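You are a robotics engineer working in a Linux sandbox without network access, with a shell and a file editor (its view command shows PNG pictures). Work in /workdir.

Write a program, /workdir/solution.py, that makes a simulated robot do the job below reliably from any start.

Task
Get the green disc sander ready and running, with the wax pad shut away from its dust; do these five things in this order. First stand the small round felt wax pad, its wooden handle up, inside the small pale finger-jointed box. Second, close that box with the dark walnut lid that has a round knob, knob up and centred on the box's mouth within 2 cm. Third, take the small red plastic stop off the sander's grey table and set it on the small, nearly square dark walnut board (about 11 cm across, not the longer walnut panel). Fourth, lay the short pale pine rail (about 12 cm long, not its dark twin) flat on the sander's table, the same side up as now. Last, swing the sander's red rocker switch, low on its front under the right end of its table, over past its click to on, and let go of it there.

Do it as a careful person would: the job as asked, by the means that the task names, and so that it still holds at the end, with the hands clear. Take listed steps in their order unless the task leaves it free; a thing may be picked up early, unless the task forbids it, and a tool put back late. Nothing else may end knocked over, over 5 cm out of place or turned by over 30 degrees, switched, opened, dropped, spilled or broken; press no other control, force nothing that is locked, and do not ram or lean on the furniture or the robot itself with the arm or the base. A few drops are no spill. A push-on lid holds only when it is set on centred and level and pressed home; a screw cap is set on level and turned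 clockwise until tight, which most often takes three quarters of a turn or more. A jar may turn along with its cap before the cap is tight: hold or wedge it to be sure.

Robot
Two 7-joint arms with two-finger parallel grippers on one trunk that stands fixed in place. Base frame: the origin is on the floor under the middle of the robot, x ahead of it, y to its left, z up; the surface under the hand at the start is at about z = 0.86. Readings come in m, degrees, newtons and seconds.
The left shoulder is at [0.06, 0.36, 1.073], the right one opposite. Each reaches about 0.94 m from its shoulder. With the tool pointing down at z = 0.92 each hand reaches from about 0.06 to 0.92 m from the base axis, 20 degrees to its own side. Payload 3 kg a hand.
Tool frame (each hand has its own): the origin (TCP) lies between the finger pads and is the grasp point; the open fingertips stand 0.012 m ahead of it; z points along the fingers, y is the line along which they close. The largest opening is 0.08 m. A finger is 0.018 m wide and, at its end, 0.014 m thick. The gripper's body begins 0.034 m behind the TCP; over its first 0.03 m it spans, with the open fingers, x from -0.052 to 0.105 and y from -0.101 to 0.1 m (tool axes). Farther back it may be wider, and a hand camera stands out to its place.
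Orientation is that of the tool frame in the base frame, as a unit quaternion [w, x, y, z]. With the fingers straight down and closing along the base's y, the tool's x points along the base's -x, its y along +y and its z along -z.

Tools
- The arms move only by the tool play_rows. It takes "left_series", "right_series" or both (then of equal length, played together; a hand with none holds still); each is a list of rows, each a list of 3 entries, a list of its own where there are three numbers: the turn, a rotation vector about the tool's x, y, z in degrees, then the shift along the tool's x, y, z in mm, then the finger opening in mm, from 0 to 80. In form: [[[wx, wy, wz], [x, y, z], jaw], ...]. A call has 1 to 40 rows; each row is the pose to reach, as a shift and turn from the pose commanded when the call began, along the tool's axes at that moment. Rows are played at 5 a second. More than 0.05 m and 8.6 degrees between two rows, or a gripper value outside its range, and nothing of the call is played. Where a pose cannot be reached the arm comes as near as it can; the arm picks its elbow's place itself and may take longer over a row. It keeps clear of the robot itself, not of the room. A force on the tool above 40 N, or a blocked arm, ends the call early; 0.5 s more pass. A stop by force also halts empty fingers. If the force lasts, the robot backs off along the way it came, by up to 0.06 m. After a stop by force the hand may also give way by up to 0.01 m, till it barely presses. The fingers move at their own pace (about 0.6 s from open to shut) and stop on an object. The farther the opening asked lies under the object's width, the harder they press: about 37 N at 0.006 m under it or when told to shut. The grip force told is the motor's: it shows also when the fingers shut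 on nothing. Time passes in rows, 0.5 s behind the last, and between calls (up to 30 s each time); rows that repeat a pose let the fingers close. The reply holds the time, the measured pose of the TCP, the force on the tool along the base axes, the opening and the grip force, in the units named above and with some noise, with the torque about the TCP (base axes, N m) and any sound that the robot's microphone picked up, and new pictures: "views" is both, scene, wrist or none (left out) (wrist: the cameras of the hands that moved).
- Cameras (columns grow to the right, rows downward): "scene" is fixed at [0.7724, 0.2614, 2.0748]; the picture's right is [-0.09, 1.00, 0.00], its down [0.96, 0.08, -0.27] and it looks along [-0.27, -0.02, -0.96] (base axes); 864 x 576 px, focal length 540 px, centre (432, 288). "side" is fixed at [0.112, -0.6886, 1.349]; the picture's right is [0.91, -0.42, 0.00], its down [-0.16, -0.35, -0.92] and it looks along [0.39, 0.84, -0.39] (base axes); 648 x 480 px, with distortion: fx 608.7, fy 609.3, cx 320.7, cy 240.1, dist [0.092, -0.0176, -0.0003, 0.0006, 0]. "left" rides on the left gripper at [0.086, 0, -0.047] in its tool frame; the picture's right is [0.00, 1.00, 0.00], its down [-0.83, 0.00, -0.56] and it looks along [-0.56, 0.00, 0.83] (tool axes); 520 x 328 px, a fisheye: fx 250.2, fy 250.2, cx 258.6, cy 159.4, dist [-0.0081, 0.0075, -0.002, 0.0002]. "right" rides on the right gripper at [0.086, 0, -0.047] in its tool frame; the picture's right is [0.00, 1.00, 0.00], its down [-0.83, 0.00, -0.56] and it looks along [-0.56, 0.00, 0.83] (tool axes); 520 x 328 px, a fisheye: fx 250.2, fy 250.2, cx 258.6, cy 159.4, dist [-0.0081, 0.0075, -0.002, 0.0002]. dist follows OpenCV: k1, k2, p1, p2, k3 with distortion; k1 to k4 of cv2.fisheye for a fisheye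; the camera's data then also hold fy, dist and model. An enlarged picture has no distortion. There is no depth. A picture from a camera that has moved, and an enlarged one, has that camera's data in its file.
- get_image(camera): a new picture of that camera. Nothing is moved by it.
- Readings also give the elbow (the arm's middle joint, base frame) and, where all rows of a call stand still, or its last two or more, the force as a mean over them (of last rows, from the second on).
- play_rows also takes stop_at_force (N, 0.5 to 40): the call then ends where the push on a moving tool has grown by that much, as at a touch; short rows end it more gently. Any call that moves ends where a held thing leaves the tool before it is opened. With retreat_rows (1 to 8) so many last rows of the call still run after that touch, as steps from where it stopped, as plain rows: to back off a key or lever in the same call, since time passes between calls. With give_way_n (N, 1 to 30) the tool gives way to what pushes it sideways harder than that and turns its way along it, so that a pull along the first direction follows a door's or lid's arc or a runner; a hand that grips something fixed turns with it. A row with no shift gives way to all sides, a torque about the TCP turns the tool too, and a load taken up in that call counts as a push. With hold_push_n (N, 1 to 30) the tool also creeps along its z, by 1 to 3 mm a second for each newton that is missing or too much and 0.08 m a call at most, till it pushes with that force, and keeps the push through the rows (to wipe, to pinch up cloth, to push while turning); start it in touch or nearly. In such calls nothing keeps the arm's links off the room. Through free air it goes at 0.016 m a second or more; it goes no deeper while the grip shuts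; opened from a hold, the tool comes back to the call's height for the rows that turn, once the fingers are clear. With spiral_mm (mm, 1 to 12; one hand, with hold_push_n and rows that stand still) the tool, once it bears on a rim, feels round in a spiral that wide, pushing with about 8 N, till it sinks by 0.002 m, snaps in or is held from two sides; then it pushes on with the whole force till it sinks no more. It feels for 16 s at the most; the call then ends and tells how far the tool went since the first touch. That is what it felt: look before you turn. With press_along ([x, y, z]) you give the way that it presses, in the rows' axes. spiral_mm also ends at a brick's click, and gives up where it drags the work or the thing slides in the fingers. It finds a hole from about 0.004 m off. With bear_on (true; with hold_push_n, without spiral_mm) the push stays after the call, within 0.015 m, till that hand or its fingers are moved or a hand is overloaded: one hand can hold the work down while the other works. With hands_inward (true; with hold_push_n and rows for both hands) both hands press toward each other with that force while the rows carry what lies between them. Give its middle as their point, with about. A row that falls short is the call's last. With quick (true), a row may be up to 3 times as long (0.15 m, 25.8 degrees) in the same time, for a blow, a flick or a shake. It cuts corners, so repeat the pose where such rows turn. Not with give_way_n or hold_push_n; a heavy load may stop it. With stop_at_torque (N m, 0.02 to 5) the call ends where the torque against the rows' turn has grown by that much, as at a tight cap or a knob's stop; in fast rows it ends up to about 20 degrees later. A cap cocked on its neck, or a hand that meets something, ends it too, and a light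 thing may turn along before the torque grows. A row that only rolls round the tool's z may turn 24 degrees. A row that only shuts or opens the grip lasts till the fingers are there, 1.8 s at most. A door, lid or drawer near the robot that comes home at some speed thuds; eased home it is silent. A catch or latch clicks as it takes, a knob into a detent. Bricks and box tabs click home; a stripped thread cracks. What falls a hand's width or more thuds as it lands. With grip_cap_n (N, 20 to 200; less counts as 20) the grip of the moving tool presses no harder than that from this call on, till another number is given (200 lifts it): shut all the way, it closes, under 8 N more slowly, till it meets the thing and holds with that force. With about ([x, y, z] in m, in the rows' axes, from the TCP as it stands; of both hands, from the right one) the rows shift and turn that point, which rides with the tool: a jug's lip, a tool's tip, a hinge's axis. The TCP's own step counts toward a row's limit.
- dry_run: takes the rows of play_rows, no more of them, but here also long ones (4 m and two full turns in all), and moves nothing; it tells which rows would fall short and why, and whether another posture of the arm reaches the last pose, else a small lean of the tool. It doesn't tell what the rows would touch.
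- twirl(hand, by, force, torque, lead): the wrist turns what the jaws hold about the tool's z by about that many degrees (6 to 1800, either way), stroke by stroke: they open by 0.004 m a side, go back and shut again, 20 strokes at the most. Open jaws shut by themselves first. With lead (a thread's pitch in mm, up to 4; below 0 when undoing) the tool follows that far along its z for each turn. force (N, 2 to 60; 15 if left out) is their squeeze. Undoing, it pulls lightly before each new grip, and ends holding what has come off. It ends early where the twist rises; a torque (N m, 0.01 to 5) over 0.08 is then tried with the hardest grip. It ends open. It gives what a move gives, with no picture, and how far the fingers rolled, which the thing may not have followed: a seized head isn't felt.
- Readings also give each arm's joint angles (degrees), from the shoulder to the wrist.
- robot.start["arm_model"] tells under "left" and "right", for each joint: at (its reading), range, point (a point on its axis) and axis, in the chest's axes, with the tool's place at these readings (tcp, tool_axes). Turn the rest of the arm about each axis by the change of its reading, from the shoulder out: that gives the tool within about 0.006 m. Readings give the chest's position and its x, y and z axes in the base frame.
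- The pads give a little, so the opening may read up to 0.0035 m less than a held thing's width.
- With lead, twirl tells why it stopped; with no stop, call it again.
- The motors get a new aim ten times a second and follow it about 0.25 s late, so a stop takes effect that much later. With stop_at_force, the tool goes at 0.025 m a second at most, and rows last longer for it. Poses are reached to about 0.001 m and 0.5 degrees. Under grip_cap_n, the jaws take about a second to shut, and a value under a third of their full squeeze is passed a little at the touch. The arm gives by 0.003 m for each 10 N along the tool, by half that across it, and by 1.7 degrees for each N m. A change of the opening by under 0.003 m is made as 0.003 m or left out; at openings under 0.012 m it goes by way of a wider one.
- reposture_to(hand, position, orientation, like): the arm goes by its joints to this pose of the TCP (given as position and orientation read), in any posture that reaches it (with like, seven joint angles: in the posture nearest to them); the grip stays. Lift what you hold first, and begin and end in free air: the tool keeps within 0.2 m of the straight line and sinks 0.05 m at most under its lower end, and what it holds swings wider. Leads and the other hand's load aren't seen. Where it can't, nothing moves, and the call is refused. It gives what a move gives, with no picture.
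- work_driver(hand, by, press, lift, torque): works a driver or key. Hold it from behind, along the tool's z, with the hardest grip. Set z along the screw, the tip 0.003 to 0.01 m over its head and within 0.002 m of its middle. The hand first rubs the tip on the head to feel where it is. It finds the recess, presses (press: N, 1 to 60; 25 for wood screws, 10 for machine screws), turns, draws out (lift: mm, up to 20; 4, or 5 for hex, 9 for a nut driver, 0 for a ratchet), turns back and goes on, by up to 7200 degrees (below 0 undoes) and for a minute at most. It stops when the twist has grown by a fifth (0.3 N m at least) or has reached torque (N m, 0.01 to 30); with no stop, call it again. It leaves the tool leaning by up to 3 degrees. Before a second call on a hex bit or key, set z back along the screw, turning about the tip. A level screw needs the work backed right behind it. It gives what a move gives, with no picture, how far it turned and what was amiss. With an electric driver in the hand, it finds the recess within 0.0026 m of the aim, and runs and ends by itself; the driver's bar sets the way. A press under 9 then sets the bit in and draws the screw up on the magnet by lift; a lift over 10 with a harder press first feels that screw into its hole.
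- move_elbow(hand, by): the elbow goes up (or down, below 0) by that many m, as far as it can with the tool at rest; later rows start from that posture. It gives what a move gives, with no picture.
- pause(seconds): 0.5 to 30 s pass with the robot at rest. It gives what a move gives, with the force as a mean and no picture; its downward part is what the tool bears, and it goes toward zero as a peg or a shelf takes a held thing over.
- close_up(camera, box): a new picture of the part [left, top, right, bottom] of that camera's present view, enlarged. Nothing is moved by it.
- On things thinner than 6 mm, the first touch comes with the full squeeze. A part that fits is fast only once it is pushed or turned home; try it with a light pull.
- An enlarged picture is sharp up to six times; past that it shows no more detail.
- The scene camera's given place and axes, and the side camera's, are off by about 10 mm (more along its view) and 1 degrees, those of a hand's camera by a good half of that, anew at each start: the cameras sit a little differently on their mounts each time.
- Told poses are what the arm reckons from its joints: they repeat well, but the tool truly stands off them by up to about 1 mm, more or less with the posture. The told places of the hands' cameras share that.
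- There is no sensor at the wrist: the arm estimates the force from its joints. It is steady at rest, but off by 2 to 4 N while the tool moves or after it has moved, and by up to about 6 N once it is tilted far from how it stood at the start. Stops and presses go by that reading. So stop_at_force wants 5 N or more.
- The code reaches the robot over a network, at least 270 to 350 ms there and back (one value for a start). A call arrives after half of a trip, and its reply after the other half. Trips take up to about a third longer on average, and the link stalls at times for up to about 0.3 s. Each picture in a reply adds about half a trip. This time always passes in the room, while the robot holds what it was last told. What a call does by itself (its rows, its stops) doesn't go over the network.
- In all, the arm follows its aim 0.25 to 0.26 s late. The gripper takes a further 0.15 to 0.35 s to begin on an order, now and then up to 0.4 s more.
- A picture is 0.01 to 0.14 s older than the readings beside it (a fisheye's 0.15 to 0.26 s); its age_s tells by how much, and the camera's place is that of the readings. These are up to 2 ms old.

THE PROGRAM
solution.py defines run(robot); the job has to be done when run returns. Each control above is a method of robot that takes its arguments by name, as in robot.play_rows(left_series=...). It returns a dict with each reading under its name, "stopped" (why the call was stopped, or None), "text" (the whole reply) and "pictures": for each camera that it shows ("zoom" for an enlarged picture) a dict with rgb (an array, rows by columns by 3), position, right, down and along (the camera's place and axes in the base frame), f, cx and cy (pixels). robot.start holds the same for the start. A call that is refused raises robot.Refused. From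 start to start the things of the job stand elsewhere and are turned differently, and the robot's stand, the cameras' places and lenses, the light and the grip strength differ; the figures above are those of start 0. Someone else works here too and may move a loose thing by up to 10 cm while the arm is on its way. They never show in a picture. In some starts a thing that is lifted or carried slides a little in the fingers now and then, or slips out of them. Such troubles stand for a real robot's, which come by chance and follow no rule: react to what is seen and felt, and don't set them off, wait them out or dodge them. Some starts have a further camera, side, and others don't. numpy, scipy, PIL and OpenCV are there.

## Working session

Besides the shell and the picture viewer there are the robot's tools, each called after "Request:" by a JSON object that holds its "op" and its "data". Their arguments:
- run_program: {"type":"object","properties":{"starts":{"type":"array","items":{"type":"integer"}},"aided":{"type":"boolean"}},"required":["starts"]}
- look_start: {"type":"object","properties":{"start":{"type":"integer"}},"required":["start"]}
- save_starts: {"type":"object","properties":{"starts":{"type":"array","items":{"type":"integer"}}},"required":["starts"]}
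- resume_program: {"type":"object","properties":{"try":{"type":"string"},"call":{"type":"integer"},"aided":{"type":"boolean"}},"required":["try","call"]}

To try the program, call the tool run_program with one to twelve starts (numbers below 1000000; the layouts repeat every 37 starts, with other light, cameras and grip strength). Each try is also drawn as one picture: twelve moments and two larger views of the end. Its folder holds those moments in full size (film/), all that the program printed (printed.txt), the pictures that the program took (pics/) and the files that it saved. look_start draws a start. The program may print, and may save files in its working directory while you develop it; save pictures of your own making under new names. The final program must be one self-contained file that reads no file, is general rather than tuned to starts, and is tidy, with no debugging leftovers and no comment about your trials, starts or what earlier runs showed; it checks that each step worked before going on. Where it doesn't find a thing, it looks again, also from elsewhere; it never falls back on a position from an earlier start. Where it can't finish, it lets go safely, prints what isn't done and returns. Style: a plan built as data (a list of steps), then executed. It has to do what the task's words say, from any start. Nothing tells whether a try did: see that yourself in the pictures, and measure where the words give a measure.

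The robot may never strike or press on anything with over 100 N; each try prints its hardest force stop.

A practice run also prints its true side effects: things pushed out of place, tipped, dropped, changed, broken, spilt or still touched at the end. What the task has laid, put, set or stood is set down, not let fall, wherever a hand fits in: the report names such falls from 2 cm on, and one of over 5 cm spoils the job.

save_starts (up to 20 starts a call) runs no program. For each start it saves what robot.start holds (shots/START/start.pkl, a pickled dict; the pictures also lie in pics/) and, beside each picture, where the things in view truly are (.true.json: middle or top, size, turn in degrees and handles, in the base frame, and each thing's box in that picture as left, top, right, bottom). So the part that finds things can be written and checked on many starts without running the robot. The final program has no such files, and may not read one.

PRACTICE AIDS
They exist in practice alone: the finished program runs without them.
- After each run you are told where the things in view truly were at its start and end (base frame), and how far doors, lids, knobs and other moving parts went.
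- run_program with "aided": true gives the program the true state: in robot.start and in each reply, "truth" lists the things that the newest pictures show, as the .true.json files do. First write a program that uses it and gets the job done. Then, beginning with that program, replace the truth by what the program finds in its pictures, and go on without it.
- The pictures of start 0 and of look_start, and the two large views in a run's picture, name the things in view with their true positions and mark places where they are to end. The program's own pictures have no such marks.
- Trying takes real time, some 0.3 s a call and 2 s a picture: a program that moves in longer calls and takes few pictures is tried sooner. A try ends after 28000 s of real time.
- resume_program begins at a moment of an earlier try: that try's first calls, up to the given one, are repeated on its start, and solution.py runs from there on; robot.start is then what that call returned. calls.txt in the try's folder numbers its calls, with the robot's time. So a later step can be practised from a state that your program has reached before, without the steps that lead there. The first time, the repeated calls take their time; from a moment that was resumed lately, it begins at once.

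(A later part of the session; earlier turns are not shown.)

```bash
cd /workdir; cat src/f_arm.py src/e_plan.py
```

```text
# ---------------------------------------------------------------- the arms

class Setback(Exception):
    """Something didn't go as planned; the step may be tried again."""


FELL_SHORT = "fell short"
EASY_POSTURE = {"left": [-3, -25, -21, 112, -9, 92, -23], "right": [-6, -25, -19, 112, -8, 92, -24]}


class Arm:
    """One arm of the robot. Both arms share the dict of the latest readings.

    `grip` tells how the hand has taken hold of a thing, and `way_up` how it gets back into free
    air while it is down among the things."""

    def __init__(self, robot, readings, side):
        self.robot, self.readings, self.side = robot, readings, side
        self.rest = tool((0.42, 0.58 * SIDES[side], 1.28))
        self.jaw, self.grip, self.way_up = OPEN, None, []

    @property
    def pose(self):
        w, x, y, z = self.readings[f"{self.side}_orientation"]
        return Pose(np.array(self.readings[f"{self.side}_position"], float),
                    Rotation.from_quat([x, y, z, w]).as_matrix())

    @property
    def width(self):
        return self.readings[f"{self.side}_width"]

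    @property
    def holding(self):
        return self.grip is not None and 0.6 * self.grip.width < self.width < self.grip.width + 0.004

    def heard(self, sound):
        return any(line.startswith("heard") and sound in line for line in self.readings["text"].splitlines())

    def is_at(self, pose, metres=0.006, degrees=3.5):
        miss = pose.inverse() @ self.pose
        return np.linalg.norm(miss.at) < metres and Rotation.from_matrix(miss.axes).magnitude() < np.radians(degrees)

    def call(self, control, **arguments):
        """Calls one of the robot's controls; returns why the arm stopped early, or None."""
        try:
            self.readings.update(getattr(self.robot, control)(**arguments))
        except self.robot.Refused as refusal:
            return f"was refused a move: {refusal}"
        return self.readings["stopped"]

    def play(self, poses, **options):
        """Plays one row for each pose; returns why the arm stopped early, or None."""
        back = self.pose.inverse()
        rows = [[Rotation.from_matrix(step.axes).as_rotvec(degrees=True).tolist(), (1000 * step.at).tolist(),
                 float(1000 * min(self.jaw, OPEN))] for step in (back @ pose for pose in poses)]
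        return self.call("play_rows", **{f"{self.side}_series": rows}, **options)

    def follow(self, stations, step=0.03, force=None):
        """Moves through the stations; returns why the arm stopped early, or None."""
        poses = []
        for leg in zip([self.pose, *stations], stations):
            poses += trace(self.side, leg, step, 7) + [leg[1]]
        guard = {} if force is None else {"stop_at_force": force}
        for begin in range(0, len(poses), 22):
            if stopped := self.play(poses[begin:begin + 22], **guard):
                return stopped.split(";")[0]
            if self.grip and not self.holding:
                return f"lost the {self.grip.thing}"
            if not self.is_at(poses[begin:begin + 22][-1], 0.015, 6):
                return FELL_SHORT
        return None

    def go(self, stations, step=0.03, force=None):
        """Moves through the stations, and insists on arriving."""
        stopped = self.follow(stations, step, force)
        if stopped or not self.is_at(stations[-1]):
            raise Setback(f"the {self.side} arm {stopped or FELL_SHORT}")

    def retrace(self, stations):
        """Goes back along a way from wherever on it the hand got stuck."""
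        poses = [stations[0], *trace(self.side, stations, 0.03)]
        reached = np.argmin([np.linalg.norm(pose.at - self.pose.at) for pose in poses])
        self.follow(poses[max(reached - 1, 0)::-1])

    def set_jaw(self, opening):
        self.jaw = opening
        self.play([self.pose] * 3)

    def grasp(self, grip, way_up):
        """Comes down against the way up and closes the fingers."""
        self.set_jaw(grip.opening)
        self.way_up = way_up
        self.follow(way_up[-2::-1], 0.01, 12)
        if not self.is_at(way_up[0], 0.004):
            raise Setback(f"the fingers were stopped short of the {grip.thing}")
        self.grip = grip
        self.set_jaw(SHUT)
        if not self.holding:
            raise Setback(f"the fingers missed the {grip.thing}")

    def set_down(self, way_up):
        """Lowers the held thing, against the way up, until the surface bears it."""
        self.way_up = way_up
        end, leg = way_up[0], way_up[1].at - way_up[0].at
        touched = (self.follow([*way_up[:0:-1], end.shifted(0.012 * leg / np.linalg.norm(leg))], 0.01, 12)
                   or self.follow([end, end.shifted(-0.012 * UP)], 0.002, 6))
        if not self.holding:
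            raise Setback(f"the {self.grip.thing} slipped out of the fingers")
        if not touched or not self.is_at(end, 0.018):
            raise Setback("the surface isn't at the expected height")

    def rub_in(self, end):
        """Moves the held thing round in small circles, lightly pressed, until it has sunk to the
        height of the end pose. Tells whether it has."""
        for radius in (0.003, 0.005):
            if self.pose.at[2] > end.at[2] + 0.001:
                middle = self.pose.shifted(-0.001 * UP)
                self.play([middle, *(middle.shifted(radius * heading(yaw)) for yaw in range(0, 361, 36)), middle])
                self.follow([end.shifted(-0.008 * UP)], 0.002, 6)
        return self.pose.at[2] < end.at[2] + 0.001

    def withdraw(self):
        """Rises into free air, unless it is there."""
        ahead = [station for station in self.way_up[1:] if station.at[2] > self.pose.at[2] - 0.002]
        if (stopped := self.follow(ahead, 0.01)) not in (None, FELL_SHORT):
            raise Setback(f"the {self.side} arm {stopped}")
        self.way_up = []

    def let_go(self):
        grip, self.grip = self.grip, None
        if grip:
            self.set_jaw(grip.opening)
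        self.withdraw()

    def ease_posture(self):
        """At the rest pose, undoes whatever drift the elbow has gathered."""
        posture = EASY_POSTURE[self.side]
        if np.abs(np.subtract(self.readings[f"{self.side}_joint angles"], posture)).max() > 30:
            self.call("reposture_to", hand=self.side, position=self.rest.at.tolist(), orientation=[0, 0, 1, 0],
                      like=posture)

# ---------------------------------------------------------------- planning

SIDES = {"left": 1, "right": -1}
CARRY_FLOOR = BENCH + 0.08
LEAST_GAP = 0.003

# Points along the left arm while it is parked; the right one is its mirror image.
PARKED_ARM = np.array([(0.06, 0.36, 0.9), (0.06, 0.36, 1.07), (0.03, 0.36, 1.23), (0.0, 0.37, 1.39),
                       (0.17, 0.46, 1.44), (0.34, 0.54, 1.49), (0.42, 0.58, 1.35)])


def tool(at, yaw=0.0, lean=0.0, roll=0.0):
    """A tool pose, from pointing down; a positive lean points it toward its camera's side."""
    return Pose(np.array(at, float), turn("ZYX", (yaw, lean, roll)) @ TOOL_DOWN)


def shoulder(side):
    return np.array([0.06, 0.36 * SIDES[side], 1.073])


def unwind(side, twist):
    """The angle among twist's full turns that the wrist's last joint can take."""
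    return wrap(twist + 45 * SIDES[side]) - 45 * SIDES[side]


def angles(side, pose):
    yaw, lean, roll = Rotation.from_matrix(pose.axes @ TOOL_DOWN).as_euler("ZYX", degrees=True)
    x, y, _ = pose.at - shoulder(side)
    bearing = np.degrees(np.arctan2(y, x))
    return np.array([bearing + unwind(side, yaw - bearing), lean, roll])


def wrist(side, pose):
    """The wrist's middle, and the direction from there to the tool's axis."""
    z = pose.axes[:, 2]
    knuckle = pose.at - 0.207 * z
    outward = knuckle - shoulder(side)
    outward -= (outward @ z) * z
    outward /= np.linalg.norm(outward)
    return knuckle - 0.088 * outward, outward


def strain(side, pose):
    """How awkward a tool pose is for an arm; infinite where it is out of reach."""
    x, _, z = pose.axes.T
    middle, outward = wrist(side, pose)
    stretch = np.linalg.norm(middle - shoulder(side))
    twist = unwind(side, np.degrees(np.arctan2(np.cross(outward, x) @ z, -outward @ x)))
    wound = abs(twist + 45 * SIDES[side])
    other = PARKED_ARM * (1, -SIDES[side], 1)
    apart = np.sqrt(min(squared(other - point).min() for point in (pose.at - 0.09 * z, middle)))
    if not 0.215 < stretch < 0.713 or wound > 152 or apart < 0.25:
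        return np.inf
    return (ramp(stretch, 0.685, 0.70) + ramp(stretch, 0.27, 0.24) + ramp(wound, 125, 145)
            + ramp(apart, 0.32, 0.28) + 0.5 * (twist / 180) ** 2)


def forearm(side, pose):
    """The middles of balls of 6 cm radius that stand for the wrist and the forearm."""
    middle, outward = wrist(side, pose)
    z = pose.axes[:, 2]
    back = shoulder(side) - middle
    back /= np.linalg.norm(back)
    bulge = 0.07 * SIDES[side] * np.cross(z, outward)
    return middle + np.array([0.088 * outward + 0.05 * z, 0.088 * outward, 0 * z, bulge,
                              bulge + 0.08 * back, 0.5 * bulge + 0.17 * back + 0.02 * UP])


def ramp(value, free, costly):
    """A penalty that starts at `free`, is 1 at `costly` and grows with the square."""
    return max(0.0, (value - free) / (costly - free)) ** 2


def trace(side, stations, step, degrees=8.0):
    """Poses along straight legs through the stations, the first station left out."""
    poses = []
    for a, b in zip(stations, stations[1:]):
        start, end = angles(side, a), angles(side, b)
        count = max(1, int(np.ceil(max(np.linalg.norm(b.at - a.at) / step,
                                       np.abs(end - start).sum() / degrees))))
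        poses += [tool(a.at + (b.at - a.at) * k / count, *(start + (end - start) * k / count))
                  for k in range(1, count + 1)]
    return poses


@dataclass(frozen=True, eq=False)
class Grip:
    """A way to hold a thing: the tool's pose in the thing's frame, and the thing's width there."""
    thing: str
    tool: Pose
    width: float
    cost: float = 0.0
    spare: float = 0.014

    @property
    def opening(self):
        return self.width + self.spare

    def resemblance(self, other):
        """From 0 to 1; the place of the fingers counts more than the lean of the hand."""
        _, closing, pointing = np.abs(np.diag(self.tool.axes.T @ other.tool.axes)) > 0.96
        return closing * (np.linalg.norm(self.tool.at - other.tool.at) < 0.012) * (0.7 + 0.3 * pointing)


class Room:
    """What a hand has to keep clear of while it handles the thing `name`."""

    def __init__(self, things, clutter, name=None):
        self.solids = solids_of(things, [name]) + [BENCH_TOP]
        self.clutter, self.name = clutter, name

    def gap(self, pose, opening, grip=None):
        """The hand's clearance; fingers and a held thing may come closer to what is under them."""
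        low = pose.place(finger_skin(opening))
        gap = min(clearance(pose.place(PALM), self.solids), clearance(low + 0.009 * UP, self.solids))
        if grip is not None:
            held = (pose @ grip.tool.inverse()).place(SKINS[self.name][::3])
            gap = min(gap, clearance(held + 0.012 * UP, self.solids) + 0.003)
        return gap

    def crowding(self, pose, opening):
        """How awkward it is for the hand to be here; infinite where it would touch."""
        palm = pose.place(PALM)
        lowest = palm[:, 2].min() - BENCH
        gap = self.gap(pose, opening) if lowest > 0.012 else 0
        if gap < LEAST_GAP:
            return np.inf
        return (ramp(gap, 0.011, 0.008) + ramp(lowest, 0.04, 0.028)
                + self.clutter.cost(pose.place(hand_skin(opening))))

    def effort(self, side, pose):
        """How awkward it is for an arm to hold its hand here; infinite where it cannot."""
        cost = strain(side, pose)
        if cost == np.inf:
            return cost
        balls = forearm(side, pose)
        gap = clearance(balls, self.solids, 0.12) - 0.06
        return cost + ramp(gap, 0.045, 0.03) + self.clutter.cost(balls - 0.08 * UP) if gap > 0.008 else np.inf

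    def passable(self, side, stations, opening, grip, margin, step=0.025):
        return all(self.effort(side, pose) < np.inf and self.gap(pose, opening, grip) > margin
                   for pose in trace(side, stations, step, 14))

    def way_out(self, side, pose, grip):
        """Stations from a grasp or set-down pose up to where the thing can be carried about."""
        rise = max(CARRY_FLOOR - foot(self.name, pose @ grip.tool.inverse()), 0.045)
        across = np.cross(pose.axes[:, 1], UP)
        ways = []
        for slant, length in ((0, 0), (25, 0.04), (50, 0.03), (50, 0.06), (80, 0.03), (80, 0.05)):
            for sign in (1, -1) if slant else (1,):
                leg = length * (np.cos(np.radians(slant)) * UP + sign * np.sin(np.radians(slant)) * across)
                stations = [pose] + [pose.shifted(leg)] * bool(slant) + [pose.shifted([*leg[:2], rise])]
                poses = trace(side, stations, 0.008)
                if all(strain(side, p) < np.inf for p in poses):
                    gap = min(min(self.gap(p, grip.opening), self.gap(p, grip.width, grip)) for p in poses)
                    ways.append((ramp(gap, 0.011, 0.008) + slant / 50 if gap > LEAST_GAP else np.inf, stations))
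            if ways and min(cost for cost, _ in ways) < 0.5 + slant / 50:
                break
        return min(ways, key=first, default=(np.inf, None))

    def route(self, side, start, end, opening, grip=None):
        """The shortest of some simple ways through free air, or None."""
        def raised(pose, z):
            return pose.shifted((z - pose.at[2]) * UP)

        halfway = (angles(side, start) + angles(side, end)) / 2
        ways = [[start, end]]
        for top in max(start.at[2], end.at[2]) + np.array([0, 0.03, 0.06, 0.1, 0.15, 0.22]):
            ways.append([start, raised(start, top), raised(end, top), end])
            for back, tilted in ((0, 1), (0.07, 1), (0.15, 0), (0.25, 0), (-0.1, 0)):
                via = tool((start.at + end.at) / 2 - (back, 0, 0), halfway[0], *tilted * halfway[1:])
                via = raised(via, top)
                ways += [[start, via, end], [start, raised(start, top), via, end],
                         [start, via, raised(end, top), end]]
        ways.sort(key=lambda way: sum(np.linalg.norm(b.at - a.at) for a, b in zip(way, way[1:])))
        margin = min(0.02, *(self.gap(pose, opening, grip) - 0.002 for pose in (start, end)))
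        return next((way for way in ways if self.passable(side, way, opening, grip, margin)), None)


@dataclass(frozen=True, eq=False)
class Transfer:
    """A planned move of a thing; `lift` and `lower` both run from the surface upward."""
    side: str
    grip: Grip
    goal: Pose
    lift: list
    lower: list
    cost: float


def transfers(room, pose, grips, goals, limit=45.0):
    """Yields ways to move the room's thing from its pose to one of the goals, the best first.

    The search is best-first: each stage adds to a candidate's cost, and dearer checks are made
    only while the candidate is still the cheapest."""
    known = {}

    def once(function, hand, *more):
        key = (function.__name__, *np.round(hand.at, 3), *np.round(hand.axes[:, :2].ravel(), 2), *more)
        if key not in known:
            known[key] = function(hand, *more)
        return known[key]

    def pick(cost, side, grip):
        hand = pose @ grip.tool
        if clearance(grip.tool.place(hand_skin(grip.opening)), SHAPES[room.name]) > 0.001:
            yield grip.cost + room.effort(side, hand) + once(room.crowding, hand, grip.opening), leave, side, grip

    def leave(cost, side, grip):
        more, lift = room.way_out(side, pose @ grip.tool, grip)
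        for goal, penalty in goals if more < np.inf else ():
            yield cost + more + penalty, put, side, grip, lift, goal

    def put(cost, side, grip, lift, goal):
        hand = goal @ grip.tool
        more = room.effort(side, hand)
        if more < np.inf and abs(hand.axes[2, 1]) < 0.3:
            more += ((angles(side, hand)[0] - angles(side, lift[0])[0]) / 180) ** 2
            yield cost + more + once(room.crowding, hand, grip.opening), arrive, side, grip, lift, goal

    def arrive(cost, side, grip, lift, goal):
        more, lower = room.way_out(side, goal @ grip.tool, grip)
        yield cost + more, None, side, grip, goal, lift, lower

    order = itertools.count()
    queue = [(grip.cost + strain(side, pose @ grip.tool), next(order), pick, side, grip)
             for grip in grips for side in SIDES]
    heapq.heapify(queue)
    while queue and queue[0][0] < limit:
        cost, _, stage, *rest = heapq.heappop(queue)
        if stage is None:
            yield Transfer(*rest, cost)
        else:
            for cost, *rest in stage(cost, *rest):
                heapq.heappush(queue, (cost, next(order), *rest))


@dataclass(frozen=True, eq=False)
class Hold:
    """A point of a thing to close on, the direction to close along and the thing's width there."""
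    point: tuple
    closing: np.ndarray
    width: float
    cost: float = 0.0
    spare: float = 0.014
    most_lean: int = 50


def grips(name, pose, holds):
    """Grips on the holds at several leans, raised where the fingertips would meet the surface."""
    floor = foot(name, pose)
    for hold, flip in itertools.product(holds, (1, -1)):
        x, y, z = flip * pose.axes @ hold.closing
        for lean in range(-hold.most_lean, hold.most_lean + 1, 10) if abs(z) < 0.3 else ():
            axes = turn("ZXY", (*np.degrees([np.arctan2(-x, y), np.arcsin(z)]), lean)) @ TOOL_DOWN
            hand = Pose(pose.place(hold.point), axes)
            lowest = hand.place(finger_skin(hold.width + hold.spare))[:, 2].min()
            hand = hand.shifted(max(0, floor + 0.0025 - lowest) * UP)
            yield Grip(name, pose.inverse() @ hand, hold.width, hold.cost + (lean / 30) ** 2, hold.spare)


def heading(degrees):
    return turn("z", degrees)[:, 0]


def pad_holds(pose):
    if pose.tilt < 45:
        return [Hold((0, 0, z), heading(yaw - pose.yaw), 0.028, cost)
                for yaw in range(0, 180, 15) for z, cost in ((0.039, 0), (0.045, 1.5))]
    across = np.cross(UP, pose.axes[2])
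    across /= np.linalg.norm(across)
    upward = np.cross(across, UP)
    return [*(Hold(z * UP + high * upward, across, 0.028, high / 0.003, spare=0.01)
              for z in (0.032, 0.04) for high in (0, 0.005, 0.009)),
            *(Hold(0.025 * UP + high * upward, UP, 0.05, 3, spare=0.01, most_lean=20) for high in (0.006, 0.012)),
            Hold(0.007 * UP + 0.027 * upward, UP, 0.014, 4, spare=0.01, most_lean=20)]


def lid_holds(pose):
    """Closing along the lid's length leaves the camera a view of the box beside the lid."""
    return [Hold((0, 0, 0.029), heading(yaw), 0.018, abs(yaw) / 60, spare=0.02, most_lean=30)
            for yaw in range(-90, 90, 15)]


def stop_holds(pose):
    """Across the stop's sides, as low as may be; askew too, but rather not on its one low corner."""
    sizes, up = np.ptp(SKINS["stop"], axis=0), pose.axes[2]
    middles = np.array([(0, 0.004, 0.011), (-0.005, 0, 0.011), (0, 0.006, 0.015)])
    holds = []
    for axis, middle in zip(np.eye(3), middles):
        if abs(axis @ up) > 0.4:
            continue
        flat = np.cross(up, np.cross(axis, up))
        for askew, aside in itertools.product(range(-40, 41, 10), (0, -0.005, 0.005)):
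            closing = Rotation.from_rotvec(np.radians(askew) * up).apply(flat / np.linalg.norm(flat))
            point = (MIDDLES["stop"] if askew else middle) - 0.015 * up + aside * np.cross(closing, up)
            cost = abs(askew) / 4 + abs(aside) * (300 + 20 * abs(askew)) + 3 * (closing[0] * closing[1] < -0.2)
            holds.append(Hold(point, closing, sizes @ np.abs(closing), cost, spare=0.011))
    return holds


def rail_holds(pose):
    return [Hold(MIDDLES["rail"] + (along, 0, 0) + 0.005 * pose.axes[2], heading(90), 0.045, (along / 0.03) ** 2)
            for along in np.arange(-0.04, 0.041, 0.01)]


def in_box(things):
    box = things["box"]
    return [(box @ level(along, 0, 0.005, yaw), abs(along) / 0.02)
            for along in (0, -0.02, 0.02) for yaw in range(0, 360, 15)]


def on_box(things):
    return [(things["box"] @ level(0, 0, 0.056, yaw), 0) for yaw in (0, 180)]


def on_board(things):
    board = things["board"]
    x, y, _ = shoulder("left") - board.at
    inward = board.local(board.at + [x, y, 0]) / np.hypot(x, y)
    return [(board @ level(*(near * inward[:2]), 0.016, yaw), (near / 0.015) ** 2)
            for near in (0, 0.012, 0.024) for yaw in range(0, 360, 15)]


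def on_table(things):
    """Places where the rail lies wholly on the sander's table, clear of the disc.

    The palm has to pass the disc's guard, so the useful ones are toward the table's ends."""
    goals = []
    for side, askew, inset, end in itertools.product((1, -1), (0, 7, 14, 21), (0.004, 0.01), (90, -90)):
        cos, sin = np.cos(np.radians(askew)), np.sin(np.radians(askew))
        x = -0.048 + 0.004 + 0.0225 * cos + 0.055 * sin
        y = 0.1 - inset - 0.055 * cos - 0.0225 * sin
        goals.append((things["sander"] @ level(x, side * y, 0, end + side * askew),
                      (askew / 25) ** 2 + 0.3 * (inset < 0.005)))
    return goals


def detours(room, pose):
    """Ways to leave a thing on the bare bench, with their costs: so that it comes to stand upright
    or, dearer, as it lies but turned."""
    name, up = room.name, pose.axes[2]
    radius = np.linalg.norm(SKINS[name][:, :2], axis=1).max() + 0.01
    sideways = up * (1, 1, 0) / np.hypot(*up[:2] + 1e-9)
    lies = [(turn("z", yaw), lying(name, UP + np.tan(np.radians(tilt)) * sideways), 8 + (tilt / 15) ** 2)
            for tilt in ((0, 14, 28) if pose.tilt > 45 else (0,)) for yaw in range(0, 360, 20)]
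    if pose.tilt > 45:
        lie = lying(name, up)
        lies += [(turn("z", yaw) @ pose.axes @ lie.axes.T, lie, 20) for yaw in (-100, -70, 70, 100)]
    spots = room.clutter.free_spots(radius, pose.at, room.solids[:-1])
    return [(Pose(spot, spin) @ lie, cost + rank / 2) for rank, spot in enumerate(spots) for spin, lie, cost in lies]


def pad_in_box(things):
    pad = things["box"].inverse() @ things["pad"]
    return pad.tilt < 10 and all(np.abs(pad.at - (0, 0, 0.005)) < (0.05, 0.025, 0.007))


def lid_on_box(things):
    lid = things["box"].inverse() @ things["lid"]
    return lid.tilt < 6 and abs(wrap(lid.yaw, 180)) < 8 and np.linalg.norm(lid.at - (0, 0, 0.056)) < 0.008


def stop_on_board(things):
    stop = things["board"].inverse() @ things["stop"]
    x, y, _ = stop.place(MIDDLES["stop"])
    return abs(x) < 0.036 and abs(y) < 0.041 and abs(foot("stop", stop) - 0.016) < 0.006


def rail_on_table(things):
    rail = things["sander"].inverse() @ things["rail"]
    return rail.tilt < 6 and all(np.abs(rail.at) < (0.03, 0.06, 0.006))


ROCKER = np.array([0.038, -0.121, -0.046])
ROCKER_TRAVEL = 0.006


def rocker_red(view, sander):
    """How much red shows from above where the rocker's green half sticks out while it is off."""
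    spots = sander.place(ROCKER + skin(block((-0.002, 0.008), (-0.012, 0.012), (-0.016, 0.002)), 0.002))
    return np.mean(view.sample(view.tones, spots)[0][:, 1] > 0.6)


def fingertip(axes, opening, ahead):
    """The foremost spot of the lowest fingertip, from the TCP."""
    lowest = -np.sign(axes[2, 1])
    corners = block((-0.009, 0.009), lowest * (opening / 2 + np.array([0.014, 0 if opening else -0.014])),
                    (0.01, 0.01)).reshape(-1, 3) @ axes.T
    weight = np.exp(corners @ ahead / 0.004)
    spot = weight @ corners / weight.sum()
    return spot + ahead * ((corners @ ahead).max() - spot @ ahead)


def presses(room, sander):
    """Yields ways to push the rocker's upper half in with a fingertip, the best first.

    Each is a side, an opening and the stations from free air to the first touch."""
    ahead = sander.axes[:, 0]

    def touch(attitude, opening, flip):
        pitch, lean, spin, aside = attitude
        axes = sander.axes @ turn("xy", (lean, -pitch)) @ turn("z", spin + flip) @ TOOL_DOWN
        return Pose(sander.place(ROCKER + (0, aside / 5000, 0)) - fingertip(axes, opening, ahead), axes)

    def cost(attitude, side, opening, flip):
        touching = touch(attitude, opening, flip)
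        near, deepest = touching.shifted(-0.007 * ahead), touching.shifted(ROCKER_TRAVEL * ahead)
        effort = room.effort(side, deepest)
        if effort == np.inf or clearance(deepest.place(PALM[::7]), room.solids) < -0.002:
            return 1000
        hand = deepest.place(hand_skin(opening))
        tip = np.linalg.norm(hand - sander.place(ROCKER), axis=1) < 0.04
        gap = min(clearance(near.place(PALM), room.solids), clearance(hand[~tip], room.solids),
                  clearance(hand[tip], room.solids) + 0.008)
        return (0.3 * effort + ramp(gap, 0.014, 0.011) + ramp(attitude[0], 12, 5) + (attitude[3] / 30) ** 2
                + room.clutter.cost(near.place(PALM)) + 2 * (opening > 0))

    attitudes = list(itertools.product(range(10, 61, 15), range(5, 36, 10), (-20, 0, 20), (-20,)))
    options = []
    for hand in itertools.product(SIDES, (SHUT, OPEN), (90, -90)):
        start = np.array(min(attitudes, key=lambda attitude: cost(attitude, *hand)), float)
        if cost(start, *hand) < 1000:
            simplex = start + np.vstack([np.zeros(4), np.diag([6, 5, 8, 10])])
            best = minimize(cost, start, hand, "Nelder-Mead", options={"initial_simplex": simplex, "maxfev": 70})
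            options.append((best.fun, *hand[:2], touch(best.x, *hand[1:])))
    for _, side, opening, touching in sorted(options, key=first):
        near = touching.shifted(-0.007 * ahead)
        for away in (UP, (UP - touching.axes[:, 2]) / 2, -touching.axes[:, 2]):
            stations = [near.shifted(0.11 * away), near]
            if room.passable(side, stations, opening, None, 0.75 * min(room.gap(near, opening), 0.008), 0.008):
                yield side, opening, stations + [touching]
                break


def sighting(eye, yaw, lean):
    """The tool pose that puts the hand's camera at this point."""
    hand = tool((0, 0, 0), yaw, lean)
    return hand.shifted(eye - hand.place(CAMERA))


def viewpoints(room, side, target):
    """Tool poses from which the hand's camera sees a place from several sides."""
    poses = []
    for x, y, z in ((-0.18, 0, 0.22), (-0.1, -0.13, 0.27), (0.02, -0.08, 0.27), (-0.04, 0, 0.3),
                    (0.02, 0.08, 0.27), (-0.1, 0.13, 0.27)):
        eye, options = target + (x, y, z), []
        for yaw, lean in itertools.product(range(-150, 151, 30), (-15, 0, 15, 30)):
            hand = sighting(eye, yaw, lean)
            aside = np.degrees(np.arccos(hand.axes @ CAMERA_AXIS @ (target - eye) / np.linalg.norm((x, y, z))))
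            if aside < 30 and room.gap(hand, OPEN) > 0.03:
                options.append((room.effort(side, hand) + (aside / 15) ** 2 + (yaw / 90) ** 2, hand))
        cost, hand = min(options, key=first, default=(np.inf, None))
        if cost < 8:
            poses.append(hand)
    return poses
```

```bash
cd /workdir; cat src/a_head.py src/b_cam.py src/c_world.py
```

```text
import contextlib
import functools
import heapq
import itertools
from collections.abc import Callable
from dataclasses import dataclass, field, replace

import cv2
import numpy as np
from scipy import ndimage
from scipy.linalg import null_space
from scipy.optimize import least_squares, minimize
from scipy.spatial.transform import Rotation
from scipy.stats import qmc

BENCH = 0.86
UP = np.array([0.0, 0.0, 1.0])
TOOL_DOWN = np.diag([-1.0, 1.0, -1.0])


def turn(axis, degrees):
    return Rotation.from_euler(axis, degrees, degrees=True).as_matrix()


def first(pair):
    return pair[0]


def squared(vectors):
    return np.einsum("...i,...i", vectors, vectors)


def wrap(degrees, period=360):
    return (degrees + period / 2) % period - period / 2


# ---------------------------------------------------------------- the hand's shape

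def block(x, y, z):
    """The eight corners of an axis-aligned block."""
    return np.array(list(itertools.product(x, y, z)), float).reshape(2, 2, 2, 3)


def taper(x0, y0, z0, x1, y1, z1):
    """The eight corners of a block whose cross-section changes along z."""
    return np.concatenate([block(x0, y0, (z0, z0))[:, :, :1], block(x1, y1, (z1, z1))[:, :, :1]], 2)


def skin(corners, step=0.006):
    """Points that cover the faces of an eight-cornered solid."""
    grid, outer = corners, False
    for axis in range(3):
        count = int(np.ceil(np.linalg.norm(np.diff(corners, axis=axis), axis=-1).max() / step)) + 1
        share = np.linspace(0, 1, max(count, 2)).reshape([-1 if a == axis else 1 for a in range(4)])
        grid = np.take(grid, [0], axis) * (1 - share) + np.take(grid, [1], axis) * share
        outer = outer | (share == 0) | (share == 1)
    return grid[outer[..., 0]]


def finger_parts(opening):
    parts = []
    for side in (-1, 1):
        tip, root = side * (opening / 2 + np.array([[0, 0.014], [0.012, 0.026]]))
        parts += [block((-0.009, 0.009), tip, (-0.008, 0.012)),
                  taper((-0.009, 0.009), tip, -0.008, (-0.0105, 0.0105), root, -0.022),
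                  block((-0.0105, 0.0105), root, (-0.034, -0.022))]
    return parts


PALM_PARTS = [
    taper((-0.019, 0.019), (-0.093, 0.093), -0.034, (-0.022, 0.022), (-0.102, 0.102), -0.044),
    taper((-0.022, 0.022), (-0.102, 0.102), -0.044, (-0.031, 0.031), (-0.104, 0.104), -0.104),
    block((-0.053, -0.028), (-0.017, 0.017), (-0.085, -0.042)),
    block((-0.014, 0.014), (-0.014, 0.014), (-0.014, 0.014)) @ turn("y", 34) + (0.091, 0, -0.061),
    block((-0.03, 0.03), (-0.006, 0.006), (-0.006, 0.006)) @ turn("y", 28) + (0.055, 0, -0.082),
    block((-0.04, 0.04), (-0.095, 0.095), (-0.15, -0.104)),
]
PALM = np.concatenate([skin(part, 0.008) for part in PALM_PARTS])
PALM_FACE = skin(PALM_PARTS[0])
CAMERA, CAMERA_AXIS = np.array([0.086, 0, -0.047]), np.array([-0.56, 0, 0.828])
OPEN, SHUT = 0.08, 0.0


@functools.cache
def finger_skin(opening):
    return np.concatenate([skin(part, 0.005) for part in finger_parts(opening)])


def hand_skin(opening):
    return np.concatenate([PALM, finger_skin(opening)])


# ---------------------------------------------------------------- cameras

class View:
    """A picture with its camera's model. `mount` corrects the camera's told pose, and
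    `hidden` holds points on what blocks the view (the camera's own hand)."""

    def __init__(self, camera, picture, mount=np.zeros(6), hidden=np.zeros((0, 3))):
        self.camera, self.rgb = camera, np.asarray(picture["rgb"], np.uint8)
        self.told_at = np.array(picture["position"], float)
        axes = np.array([picture["right"], picture["down"], picture["along"]], float).T
        self.told_axes = Rotation.from_matrix(axes).as_matrix()
        self.focal = np.array([picture["f"], picture.get("fy", picture["f"])])
        self.middle = np.array([picture["cx"], picture["cy"]]) - 0.5
        self.fisheye = picture["dist"] if picture.get("model") == "fisheye" else None
        self.remount(mount)
        self.usable = self.clear_pixels(hidden)

    def remount(self, mount):
        self.at = self.told_at + self.told_axes @ mount[:3]
        self.axes = self.told_axes @ Rotation.from_rotvec(mount[3:]).as_matrix()

    def clear_pixels(self, hidden):
        usable = np.ones(self.rgb.shape[:2], np.uint8)
        if self.fisheye is not None:
            rows, columns = np.indices(usable.shape)
            usable[np.hypot(columns - self.middle[0], rows - self.middle[1]) > self.focal[0]] = 0
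        hidden = hidden[(hidden - self.at) @ self.axes[:, 2] > 0.02]
        radii = self.focal[0] * 0.006 / np.linalg.norm(hidden - self.at, axis=1)
        for (column, row), radius in zip(self.project(hidden).astype(int).tolist(), radii):
            cv2.circle(usable, (column, row), int(radius), 0, -1)
        return cv2.erode(usable, np.ones((3, 3)), borderValue=0, borderType=cv2.BORDER_CONSTANT)

    def bend(self, angle):
        return angle * (1 + sum(k * angle ** (2 * i + 2) for i, k in enumerate(self.fisheye)))

    def project(self, points):
        local = (np.asarray(points) - self.at) @ self.axes
        if self.fisheye is None:
            scale = 1 / np.maximum(local[..., 2], 1e-4)
        else:
            radius = np.hypot(local[..., 0], local[..., 1]) + 1e-12
            scale = self.bend(np.arctan2(radius, local[..., 2])) / radius
        return local[..., :2] * scale[..., None] * self.focal + self.middle

    def rays(self, pixels):
        flat = (np.asarray(pixels, float) - self.middle) / self.focal
        if self.fisheye is not None:
            radius = np.linalg.norm(flat, axis=-1, keepdims=True) + 1e-12
            angle = radius
            for _ in range(3):
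                angle = angle + radius - self.bend(angle)
            flat = flat / radius * np.tan(np.minimum(angle, 1.5))
        return np.concatenate([flat, np.ones_like(flat[..., :1])], -1) @ self.axes.T

    def on_plane(self, pixels, z):
        rays = self.rays(pixels)
        return self.at + rays * ((z - self.at[2]) / rays[..., 2])[..., None]

    def at_pixels(self, image, pixels):
        values = cv2.remap(image, pixels, None, cv2.INTER_LINEAR, borderMode=cv2.BORDER_REPLICATE)
        return values, cv2.remap(self.usable, pixels, None, cv2.INTER_NEAREST) > 0

    def sample(self, image, points):
        """The image's values at some points, and which of the points are in view."""
        values, seen = self.at_pixels(image, np.clip(self.project(points), -9, 9999).astype(np.float32)[None])
        return values[0], seen[0]

    def flat(self, image, grid, z, degrees):
        """The image laid on a grid at this height, and which cells are seen, and from within so
        many degrees of straight above. Only every eighth cell is projected."""
        rows, columns = grid.shape
        points = grid.place(np.moveaxis(np.mgrid[-4.5:rows + 8:8, -4.5:columns + 8:8], 0, -1), z)
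        steepness = (self.at[2] - z) / np.linalg.norm(self.at - points, axis=-1)
        pixels, steepness = (cv2.resize(np.clip(coarse, -9999, 9999).astype(np.float32), None, fx=8, fy=8)
                             [8:8 + rows, 8:8 + columns] for coarse in (self.project(points), steepness))
        values, seen = self.at_pixels(image, pixels)
        return values, seen & (steepness > np.cos(np.radians(degrees)))

    def tones(self):
        """Log brightness, redness and yellowness, each relative to the bench's wood."""
        red, green, blue = np.moveaxis(np.log(blur(self.rgb.astype(np.float32), 0.7) + 12), -1, 0)
        tones = np.dstack([(red + green + blue) / 3, 2 * (red - green), 2 * (green - blue)])
        values, seen = self.flat(tones, WORKSPACE, BENCH, 62)
        values = values[seen][::7] if seen.sum() > 500 else tones[self.usable > 0]
        wood = values[values[:, 1] + values[:, 2] > np.percentile(values[:, 1] + values[:, 2], 35)]
        return tones - np.median(wood[wood[:, 0] >= np.median(wood[:, 0])], axis=0)


class Grid:
    """A level raster over the bench; rows run along x and columns along y."""

    def __init__(self, low, high, step):
        self.low, self.step = np.array(low[:2], float), step
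        self.shape = tuple(np.ceil((np.array(high[:2]) - self.low) / step).astype(int) + 1)

    def place(self, cells, z):
        xy = self.low + np.asarray(cells) * self.step
        return np.concatenate([xy, np.full_like(xy[..., :1], z)], -1)

    def points(self, z):
        return self.place(np.moveaxis(np.indices(self.shape), 0, -1), z)


WORKSPACE = Grid((0.14, -0.62), (1.1, 0.86), 0.002)


def blur(image, sigma):
    return cv2.GaussianBlur(image, (0, 0), sigma)


def bench_matches(views, grid, reach):
    """Spots of the bench found in two views: (view, pixels, other view, pixels) per pair."""
    half, flats, matches = 12, [], []
    for view in views:
        light, seen = view.flat(np.log(view.rgb.mean(2, dtype=np.float32) + 20), grid, BENCH, 52)
        flats.append((blur(light, 1) - blur(light, 5), cv2.erode(np.uint8(seen), np.ones((2 * half + 1,) * 2))))
    for (a, (one, seen_a)), (b, (other, seen_b)) in itertools.combinations(enumerate(flats), 2):
        both = cv2.erode(seen_a & seen_b, np.ones((3, 3)))
        edge = half + reach
        both[:edge], both[-edge:], both[:, :edge], both[:, -edge:] = 0, 0, 0, 0
        corners = cv2.goodFeaturesToTrack(np.clip(one, -0.06, 0.06), 120, 0.02, 12, mask=both, blockSize=9)
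        here, there = [], []
        for column, row in (() if corners is None else corners[:, 0].astype(int)):
            fit = cv2.matchTemplate(other[row - edge:row + edge + 1, column - edge:column + edge + 1],
                                    one[row - half:row + half + 1, column - half:column + half + 1],
                                    cv2.TM_CCOEFF_NORMED)
            i, j = np.unravel_index(fit.argmax(), fit.shape)
            if fit[i, j] > 0.75 and 0 < i < 2 * reach and 0 < j < 2 * reach:
                here.append((row, column))
                there.append((row + i - reach + vertex(*fit[i - 1:i + 2, j]),
                              column + j - reach + vertex(*fit[i, j - 1:j + 2])))
        if here:
            matches.append((views[a], views[a].project(grid.place(here, BENCH)),
                            views[b], views[b].project(grid.place(there, BENCH))))
    return matches


def vertex(before, peak, after):
    """Where the parabola through three neighbouring samples peaks."""
    return 0.5 * (before - after) / np.minimum(before - 2 * peak + after, -1e-9)


def calibrate(views, grid):
    """The corrections of the cameras' mounts that make all views agree on the bench's grain."""
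    cameras = sorted({view.camera for view in views})
    spread = np.tile([0.006] * 3 + [0.012] * 3, len(cameras))

    def mounts(values):
        found = dict(zip(cameras, (values * spread).reshape(-1, 6)))
        for view in views:
            view.remount(found[view.camera])
        return found

    def misfit(values):
        mounts(values)
        gaps = np.concatenate([a.on_plane(p, BENCH) - b.on_plane(q, BENCH) for a, p, b, q in matches])
        return np.r_[gaps[:, :2].ravel() / scale, 0.3 * values]

    values = np.zeros(len(spread))
    for reach, scales in ((26, (0.01, 0.003)), (6, (0.0015,)), (3, (0.0007,))):
        mounts(values)
        matches = bench_matches(views, grid, reach)
        for scale in scales if matches else ():
            values = least_squares(misfit, values, loss="cauchy", max_nfev=25).x
    return mounts(values)


# ---------------------------------------------------------------- the things

@dataclass(frozen=True, eq=False)
class Pose:
    at: np.ndarray
    axes: np.ndarray = field(default_factory=lambda: np.eye(3))

    def __matmul__(self, other):
        return Pose(self.place(other.at), self.axes @ other.axes)

    def place(self, points):
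        return np.asarray(points) @ self.axes.T + self.at

    def local(self, points):
        return (points - self.at) @ self.axes

    def inverse(self):
        return Pose(-self.at @ self.axes, self.axes.T)

    def shifted(self, by):
        return Pose(self.at + by, self.axes)

    @property
    def yaw(self):
        return np.degrees(np.arctan2(self.axes[1, 0], self.axes[0, 0]))

    @property
    def tilt(self):
        return np.degrees(np.arccos(np.clip(self.axes[2, 2], -1, 1)))


def level(x, y, z, yaw=0.0):
    return Pose(np.array([x, y, z], float), turn("z", yaw))


@dataclass(frozen=True, eq=False)
class Solid:
    """A block, or a cylinder about its own z, with these half sizes."""
    pose: Pose
    half: np.ndarray
    round: bool = False

    def moved(self, pose):
        return replace(self, pose=pose @ self.pose)

    def distance(self, points):
        x, y, z = np.moveaxis(np.abs(self.pose.local(points)), -1, 0)
        gaps = [np.hypot(x, y) - self.half[0]] if self.round else [x - self.half[0], y - self.half[1]]
        gaps.append(z - self.half[2])
        return np.sqrt(sum(np.maximum(gap, 0) ** 2 for gap in gaps)) + np.minimum(np.maximum.reduce(gaps), 0)

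    def skin(self):
        points = skin(block(*[(-h, h) for h in self.half]))
        if self.round:
            flat = points[:, :2]
            flat *= (np.abs(flat).max(1) / (np.linalg.norm(flat, axis=1) + 1e-9))[:, None]
        return self.pose.place(points)


def cuboid(x, y, z):
    ends = np.array([x, y, z]) / 1000
    return Solid(Pose(ends.mean(1)), (ends[:, 1] - ends[:, 0]) / 2)


def upright_drum(radius, z):
    return replace(cuboid((-radius, radius), (-radius, radius), z), round=True)


def level_drum(radius, x, z):
    """A cylinder whose axis runs along x at the height z."""
    return upright_drum(radius, x).moved(Pose(np.array([0, 0, z / 1000]), turn("y", 90)))


# Shapes in mm. The loose things stand on their origin; the sander's origin is the middle of
# its table, with x pointing at the disc.
SHAPES = {
    "pad": [upright_drum(14, (14, 50)), upright_drum(23, (6, 14)), upright_drum(22, (0, 6))],
    "lid": [cuboid((-75, 75), (-50, 50), (4, 12)), upright_drum(9, (12, 34)),
            cuboid((-63, 63), (-38, 38), (0, 4))],
    "box": [cuboid((-75, 75), (40, 50), (0, 60)), cuboid((-75, 75), (-50, -40), (0, 60)),
            cuboid((65, 75), (-50, 50), (0, 60)), cuboid((-75, -65), (-50, 50), (0, 60)),
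            cuboid((-65, 65), (-40, 40), (0, 5))],
    "stop": [cuboid((-16, 16), (-14, 14), (0, 8)), cuboid((-16, 16), (6, 14), (8, 30)),
             cuboid((-16, -8), (-14, 6), (8, 20))],
    "rail": [cuboid((-55, 55), (-22.5, 22.5), (0, 22))],
    "board": [cuboid((-50, 50), (-55, 55), (0, 16))],
    "sander": [cuboid((-48, 48), (-100, 100), (-10, 0)), cuboid((52, 122), (-149, -93), (-110, -30)),
               level_drum(75, (52, 64), 15), level_drum(84, (64, 78), 15), level_drum(53, (78, 235), 15),
               cuboid((8, 200), (-76, 76), (-100, -10)),
               cuboid((-22, 205), (-91, 91), (-110, -100))],
}
SKINS = {name: np.concatenate([solid.skin() for solid in shape]) for name, shape in SHAPES.items()}
MIDDLES = {name: (points.min(0) + points.max(0)) / 2 for name, points in SKINS.items()} | {"sander": np.zeros(3)}
RADII = {name: min(np.ptp(points, axis=0).max() / 2, 0.1) for name, points in SKINS.items()}
DRAWN_SOLIDS = {"sander": 3, "pad": 2}
SYMMETRY = {"pad": 1, "lid": 180, "box": 180, "stop": 360, "rail": 180, "board": 180, "sander": 360}
TABLE_HEIGHT = 0.11

# The heights on which the things stand at first, in the order in which they are looked for.
FLOORS = dict.fromkeys(("sander", "box", "lid", "board", "rail", "pad"), BENCH) | {"stop": BENCH + TABLE_HEIGHT}

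# The things that are carried, and which other directions of theirs may point up after a fall.
FALLEN_UPS = {
    "lid": [],
    "pad": [(-0.97, 0, -0.243)],
    "stop": [(1, 0, 0), (-1, 0, 0), (0, 1, 0), (0, -1, 0), (0, 0.447, -0.894), (-0.32, 0.7, -0.64)],
    "rail": [(0, 1, 0)],
}

# Colours as the mean and the spread of View.tones, and the spots (mm) where the things show them.
COLOURS = {
    "walnut": ((-0.48, 0.08, -0.01), (0.25, 0.07, 0.08)),
    "pine": ((0.1, -0.1, -0.03), (0.28, 0.06, 0.08)),
    "beech": ((-0.12, 0.19, 0.26), (0.3, 0.09, 0.09)),
    "red": ((-1.0, 1.9, -0.5), (0.8, 0.6, 0.35)),
    "green": ((-0.7, -0.95, -0.1), (0.5, 0.3, 0.2)),
    "steel": ((-0.2, -0.21, -0.27), (0.6, 0.12, 0.12)),
}
SPOTS = {
    "pad": {"beech": [(0, 0, 44), (0, 0, 32), (0, 0, 20)]},
    "lid": {"walnut": list(itertools.product((-55, 55), (-30, 0, 30), (11,))), "beech": [(0, 0, 29)]},
    "box": {"pine": list(itertools.product((-50, 0, 50), (-45, 45), (58,))) + [(-70, 0, 58), (70, 0, 58)]},
    "stop": {"red": [(-10, 9, 14), (8, 10, 22), (-12, -7, 12), (9, -6, 4)]},
    "rail": {"pine": list(itertools.product((-42, 0, 42), (-12, 12), (20,)))},
    "board": {"walnut": list(itertools.product((-35, 35), (-38, 0, 38), (15,)))},
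    "sander": {"green": [(87, -121, -35), (130, 0, 50), (170, 0, 50)],
               "steel": list(itertools.product((-35, 30), (-85, 85), (0,)))},
}
BENCH_TOP = Solid(level(0.9, 0, BENCH - 0.05), np.array([0.75, 2.0, 0.05]))


def lying(name, up=UP):
    """A thing that rests on the plane z = 0, over the origin, with this direction of its own up."""
    up = np.array(up) / np.linalg.norm(up)
    axes = Rotation.from_rotvec(np.cross(up, UP) / np.sinc(np.arccos(min(up[2], 1)) / np.pi)).as_matrix()
    return Pose(-np.r_[axes[:2] @ MIDDLES[name], (SKINS[name] @ up).min()], axes)


def foot(name, pose):
    """The height of a thing's lowest point."""
    return pose.place(SKINS[name])[:, 2].min()


def settled(name, pose):
    """Where a thing comes to stand when it is let go of a little askew."""
    if pose.tilt > 45:
        return pose
    x, y, _ = pose.at
    return level(x, y, foot(name, pose), pose.yaw)


def solids_of(things, but=()):
    return [solid.moved(pose) for name, pose in things.items() if name not in but for solid in SHAPES[name]]


def clearance(points, solids, most=0.05):
    """How far the points keep from the solids, counted up to `most`."""
    low, high = points.min(0), points.max(0)
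    middle, radius = (low + high) / 2, np.linalg.norm(high - low) / 2
    for solid in solids:
        if solid.distance(middle) < radius + most:
            most = min(most, solid.distance(points).min())
    return most
```

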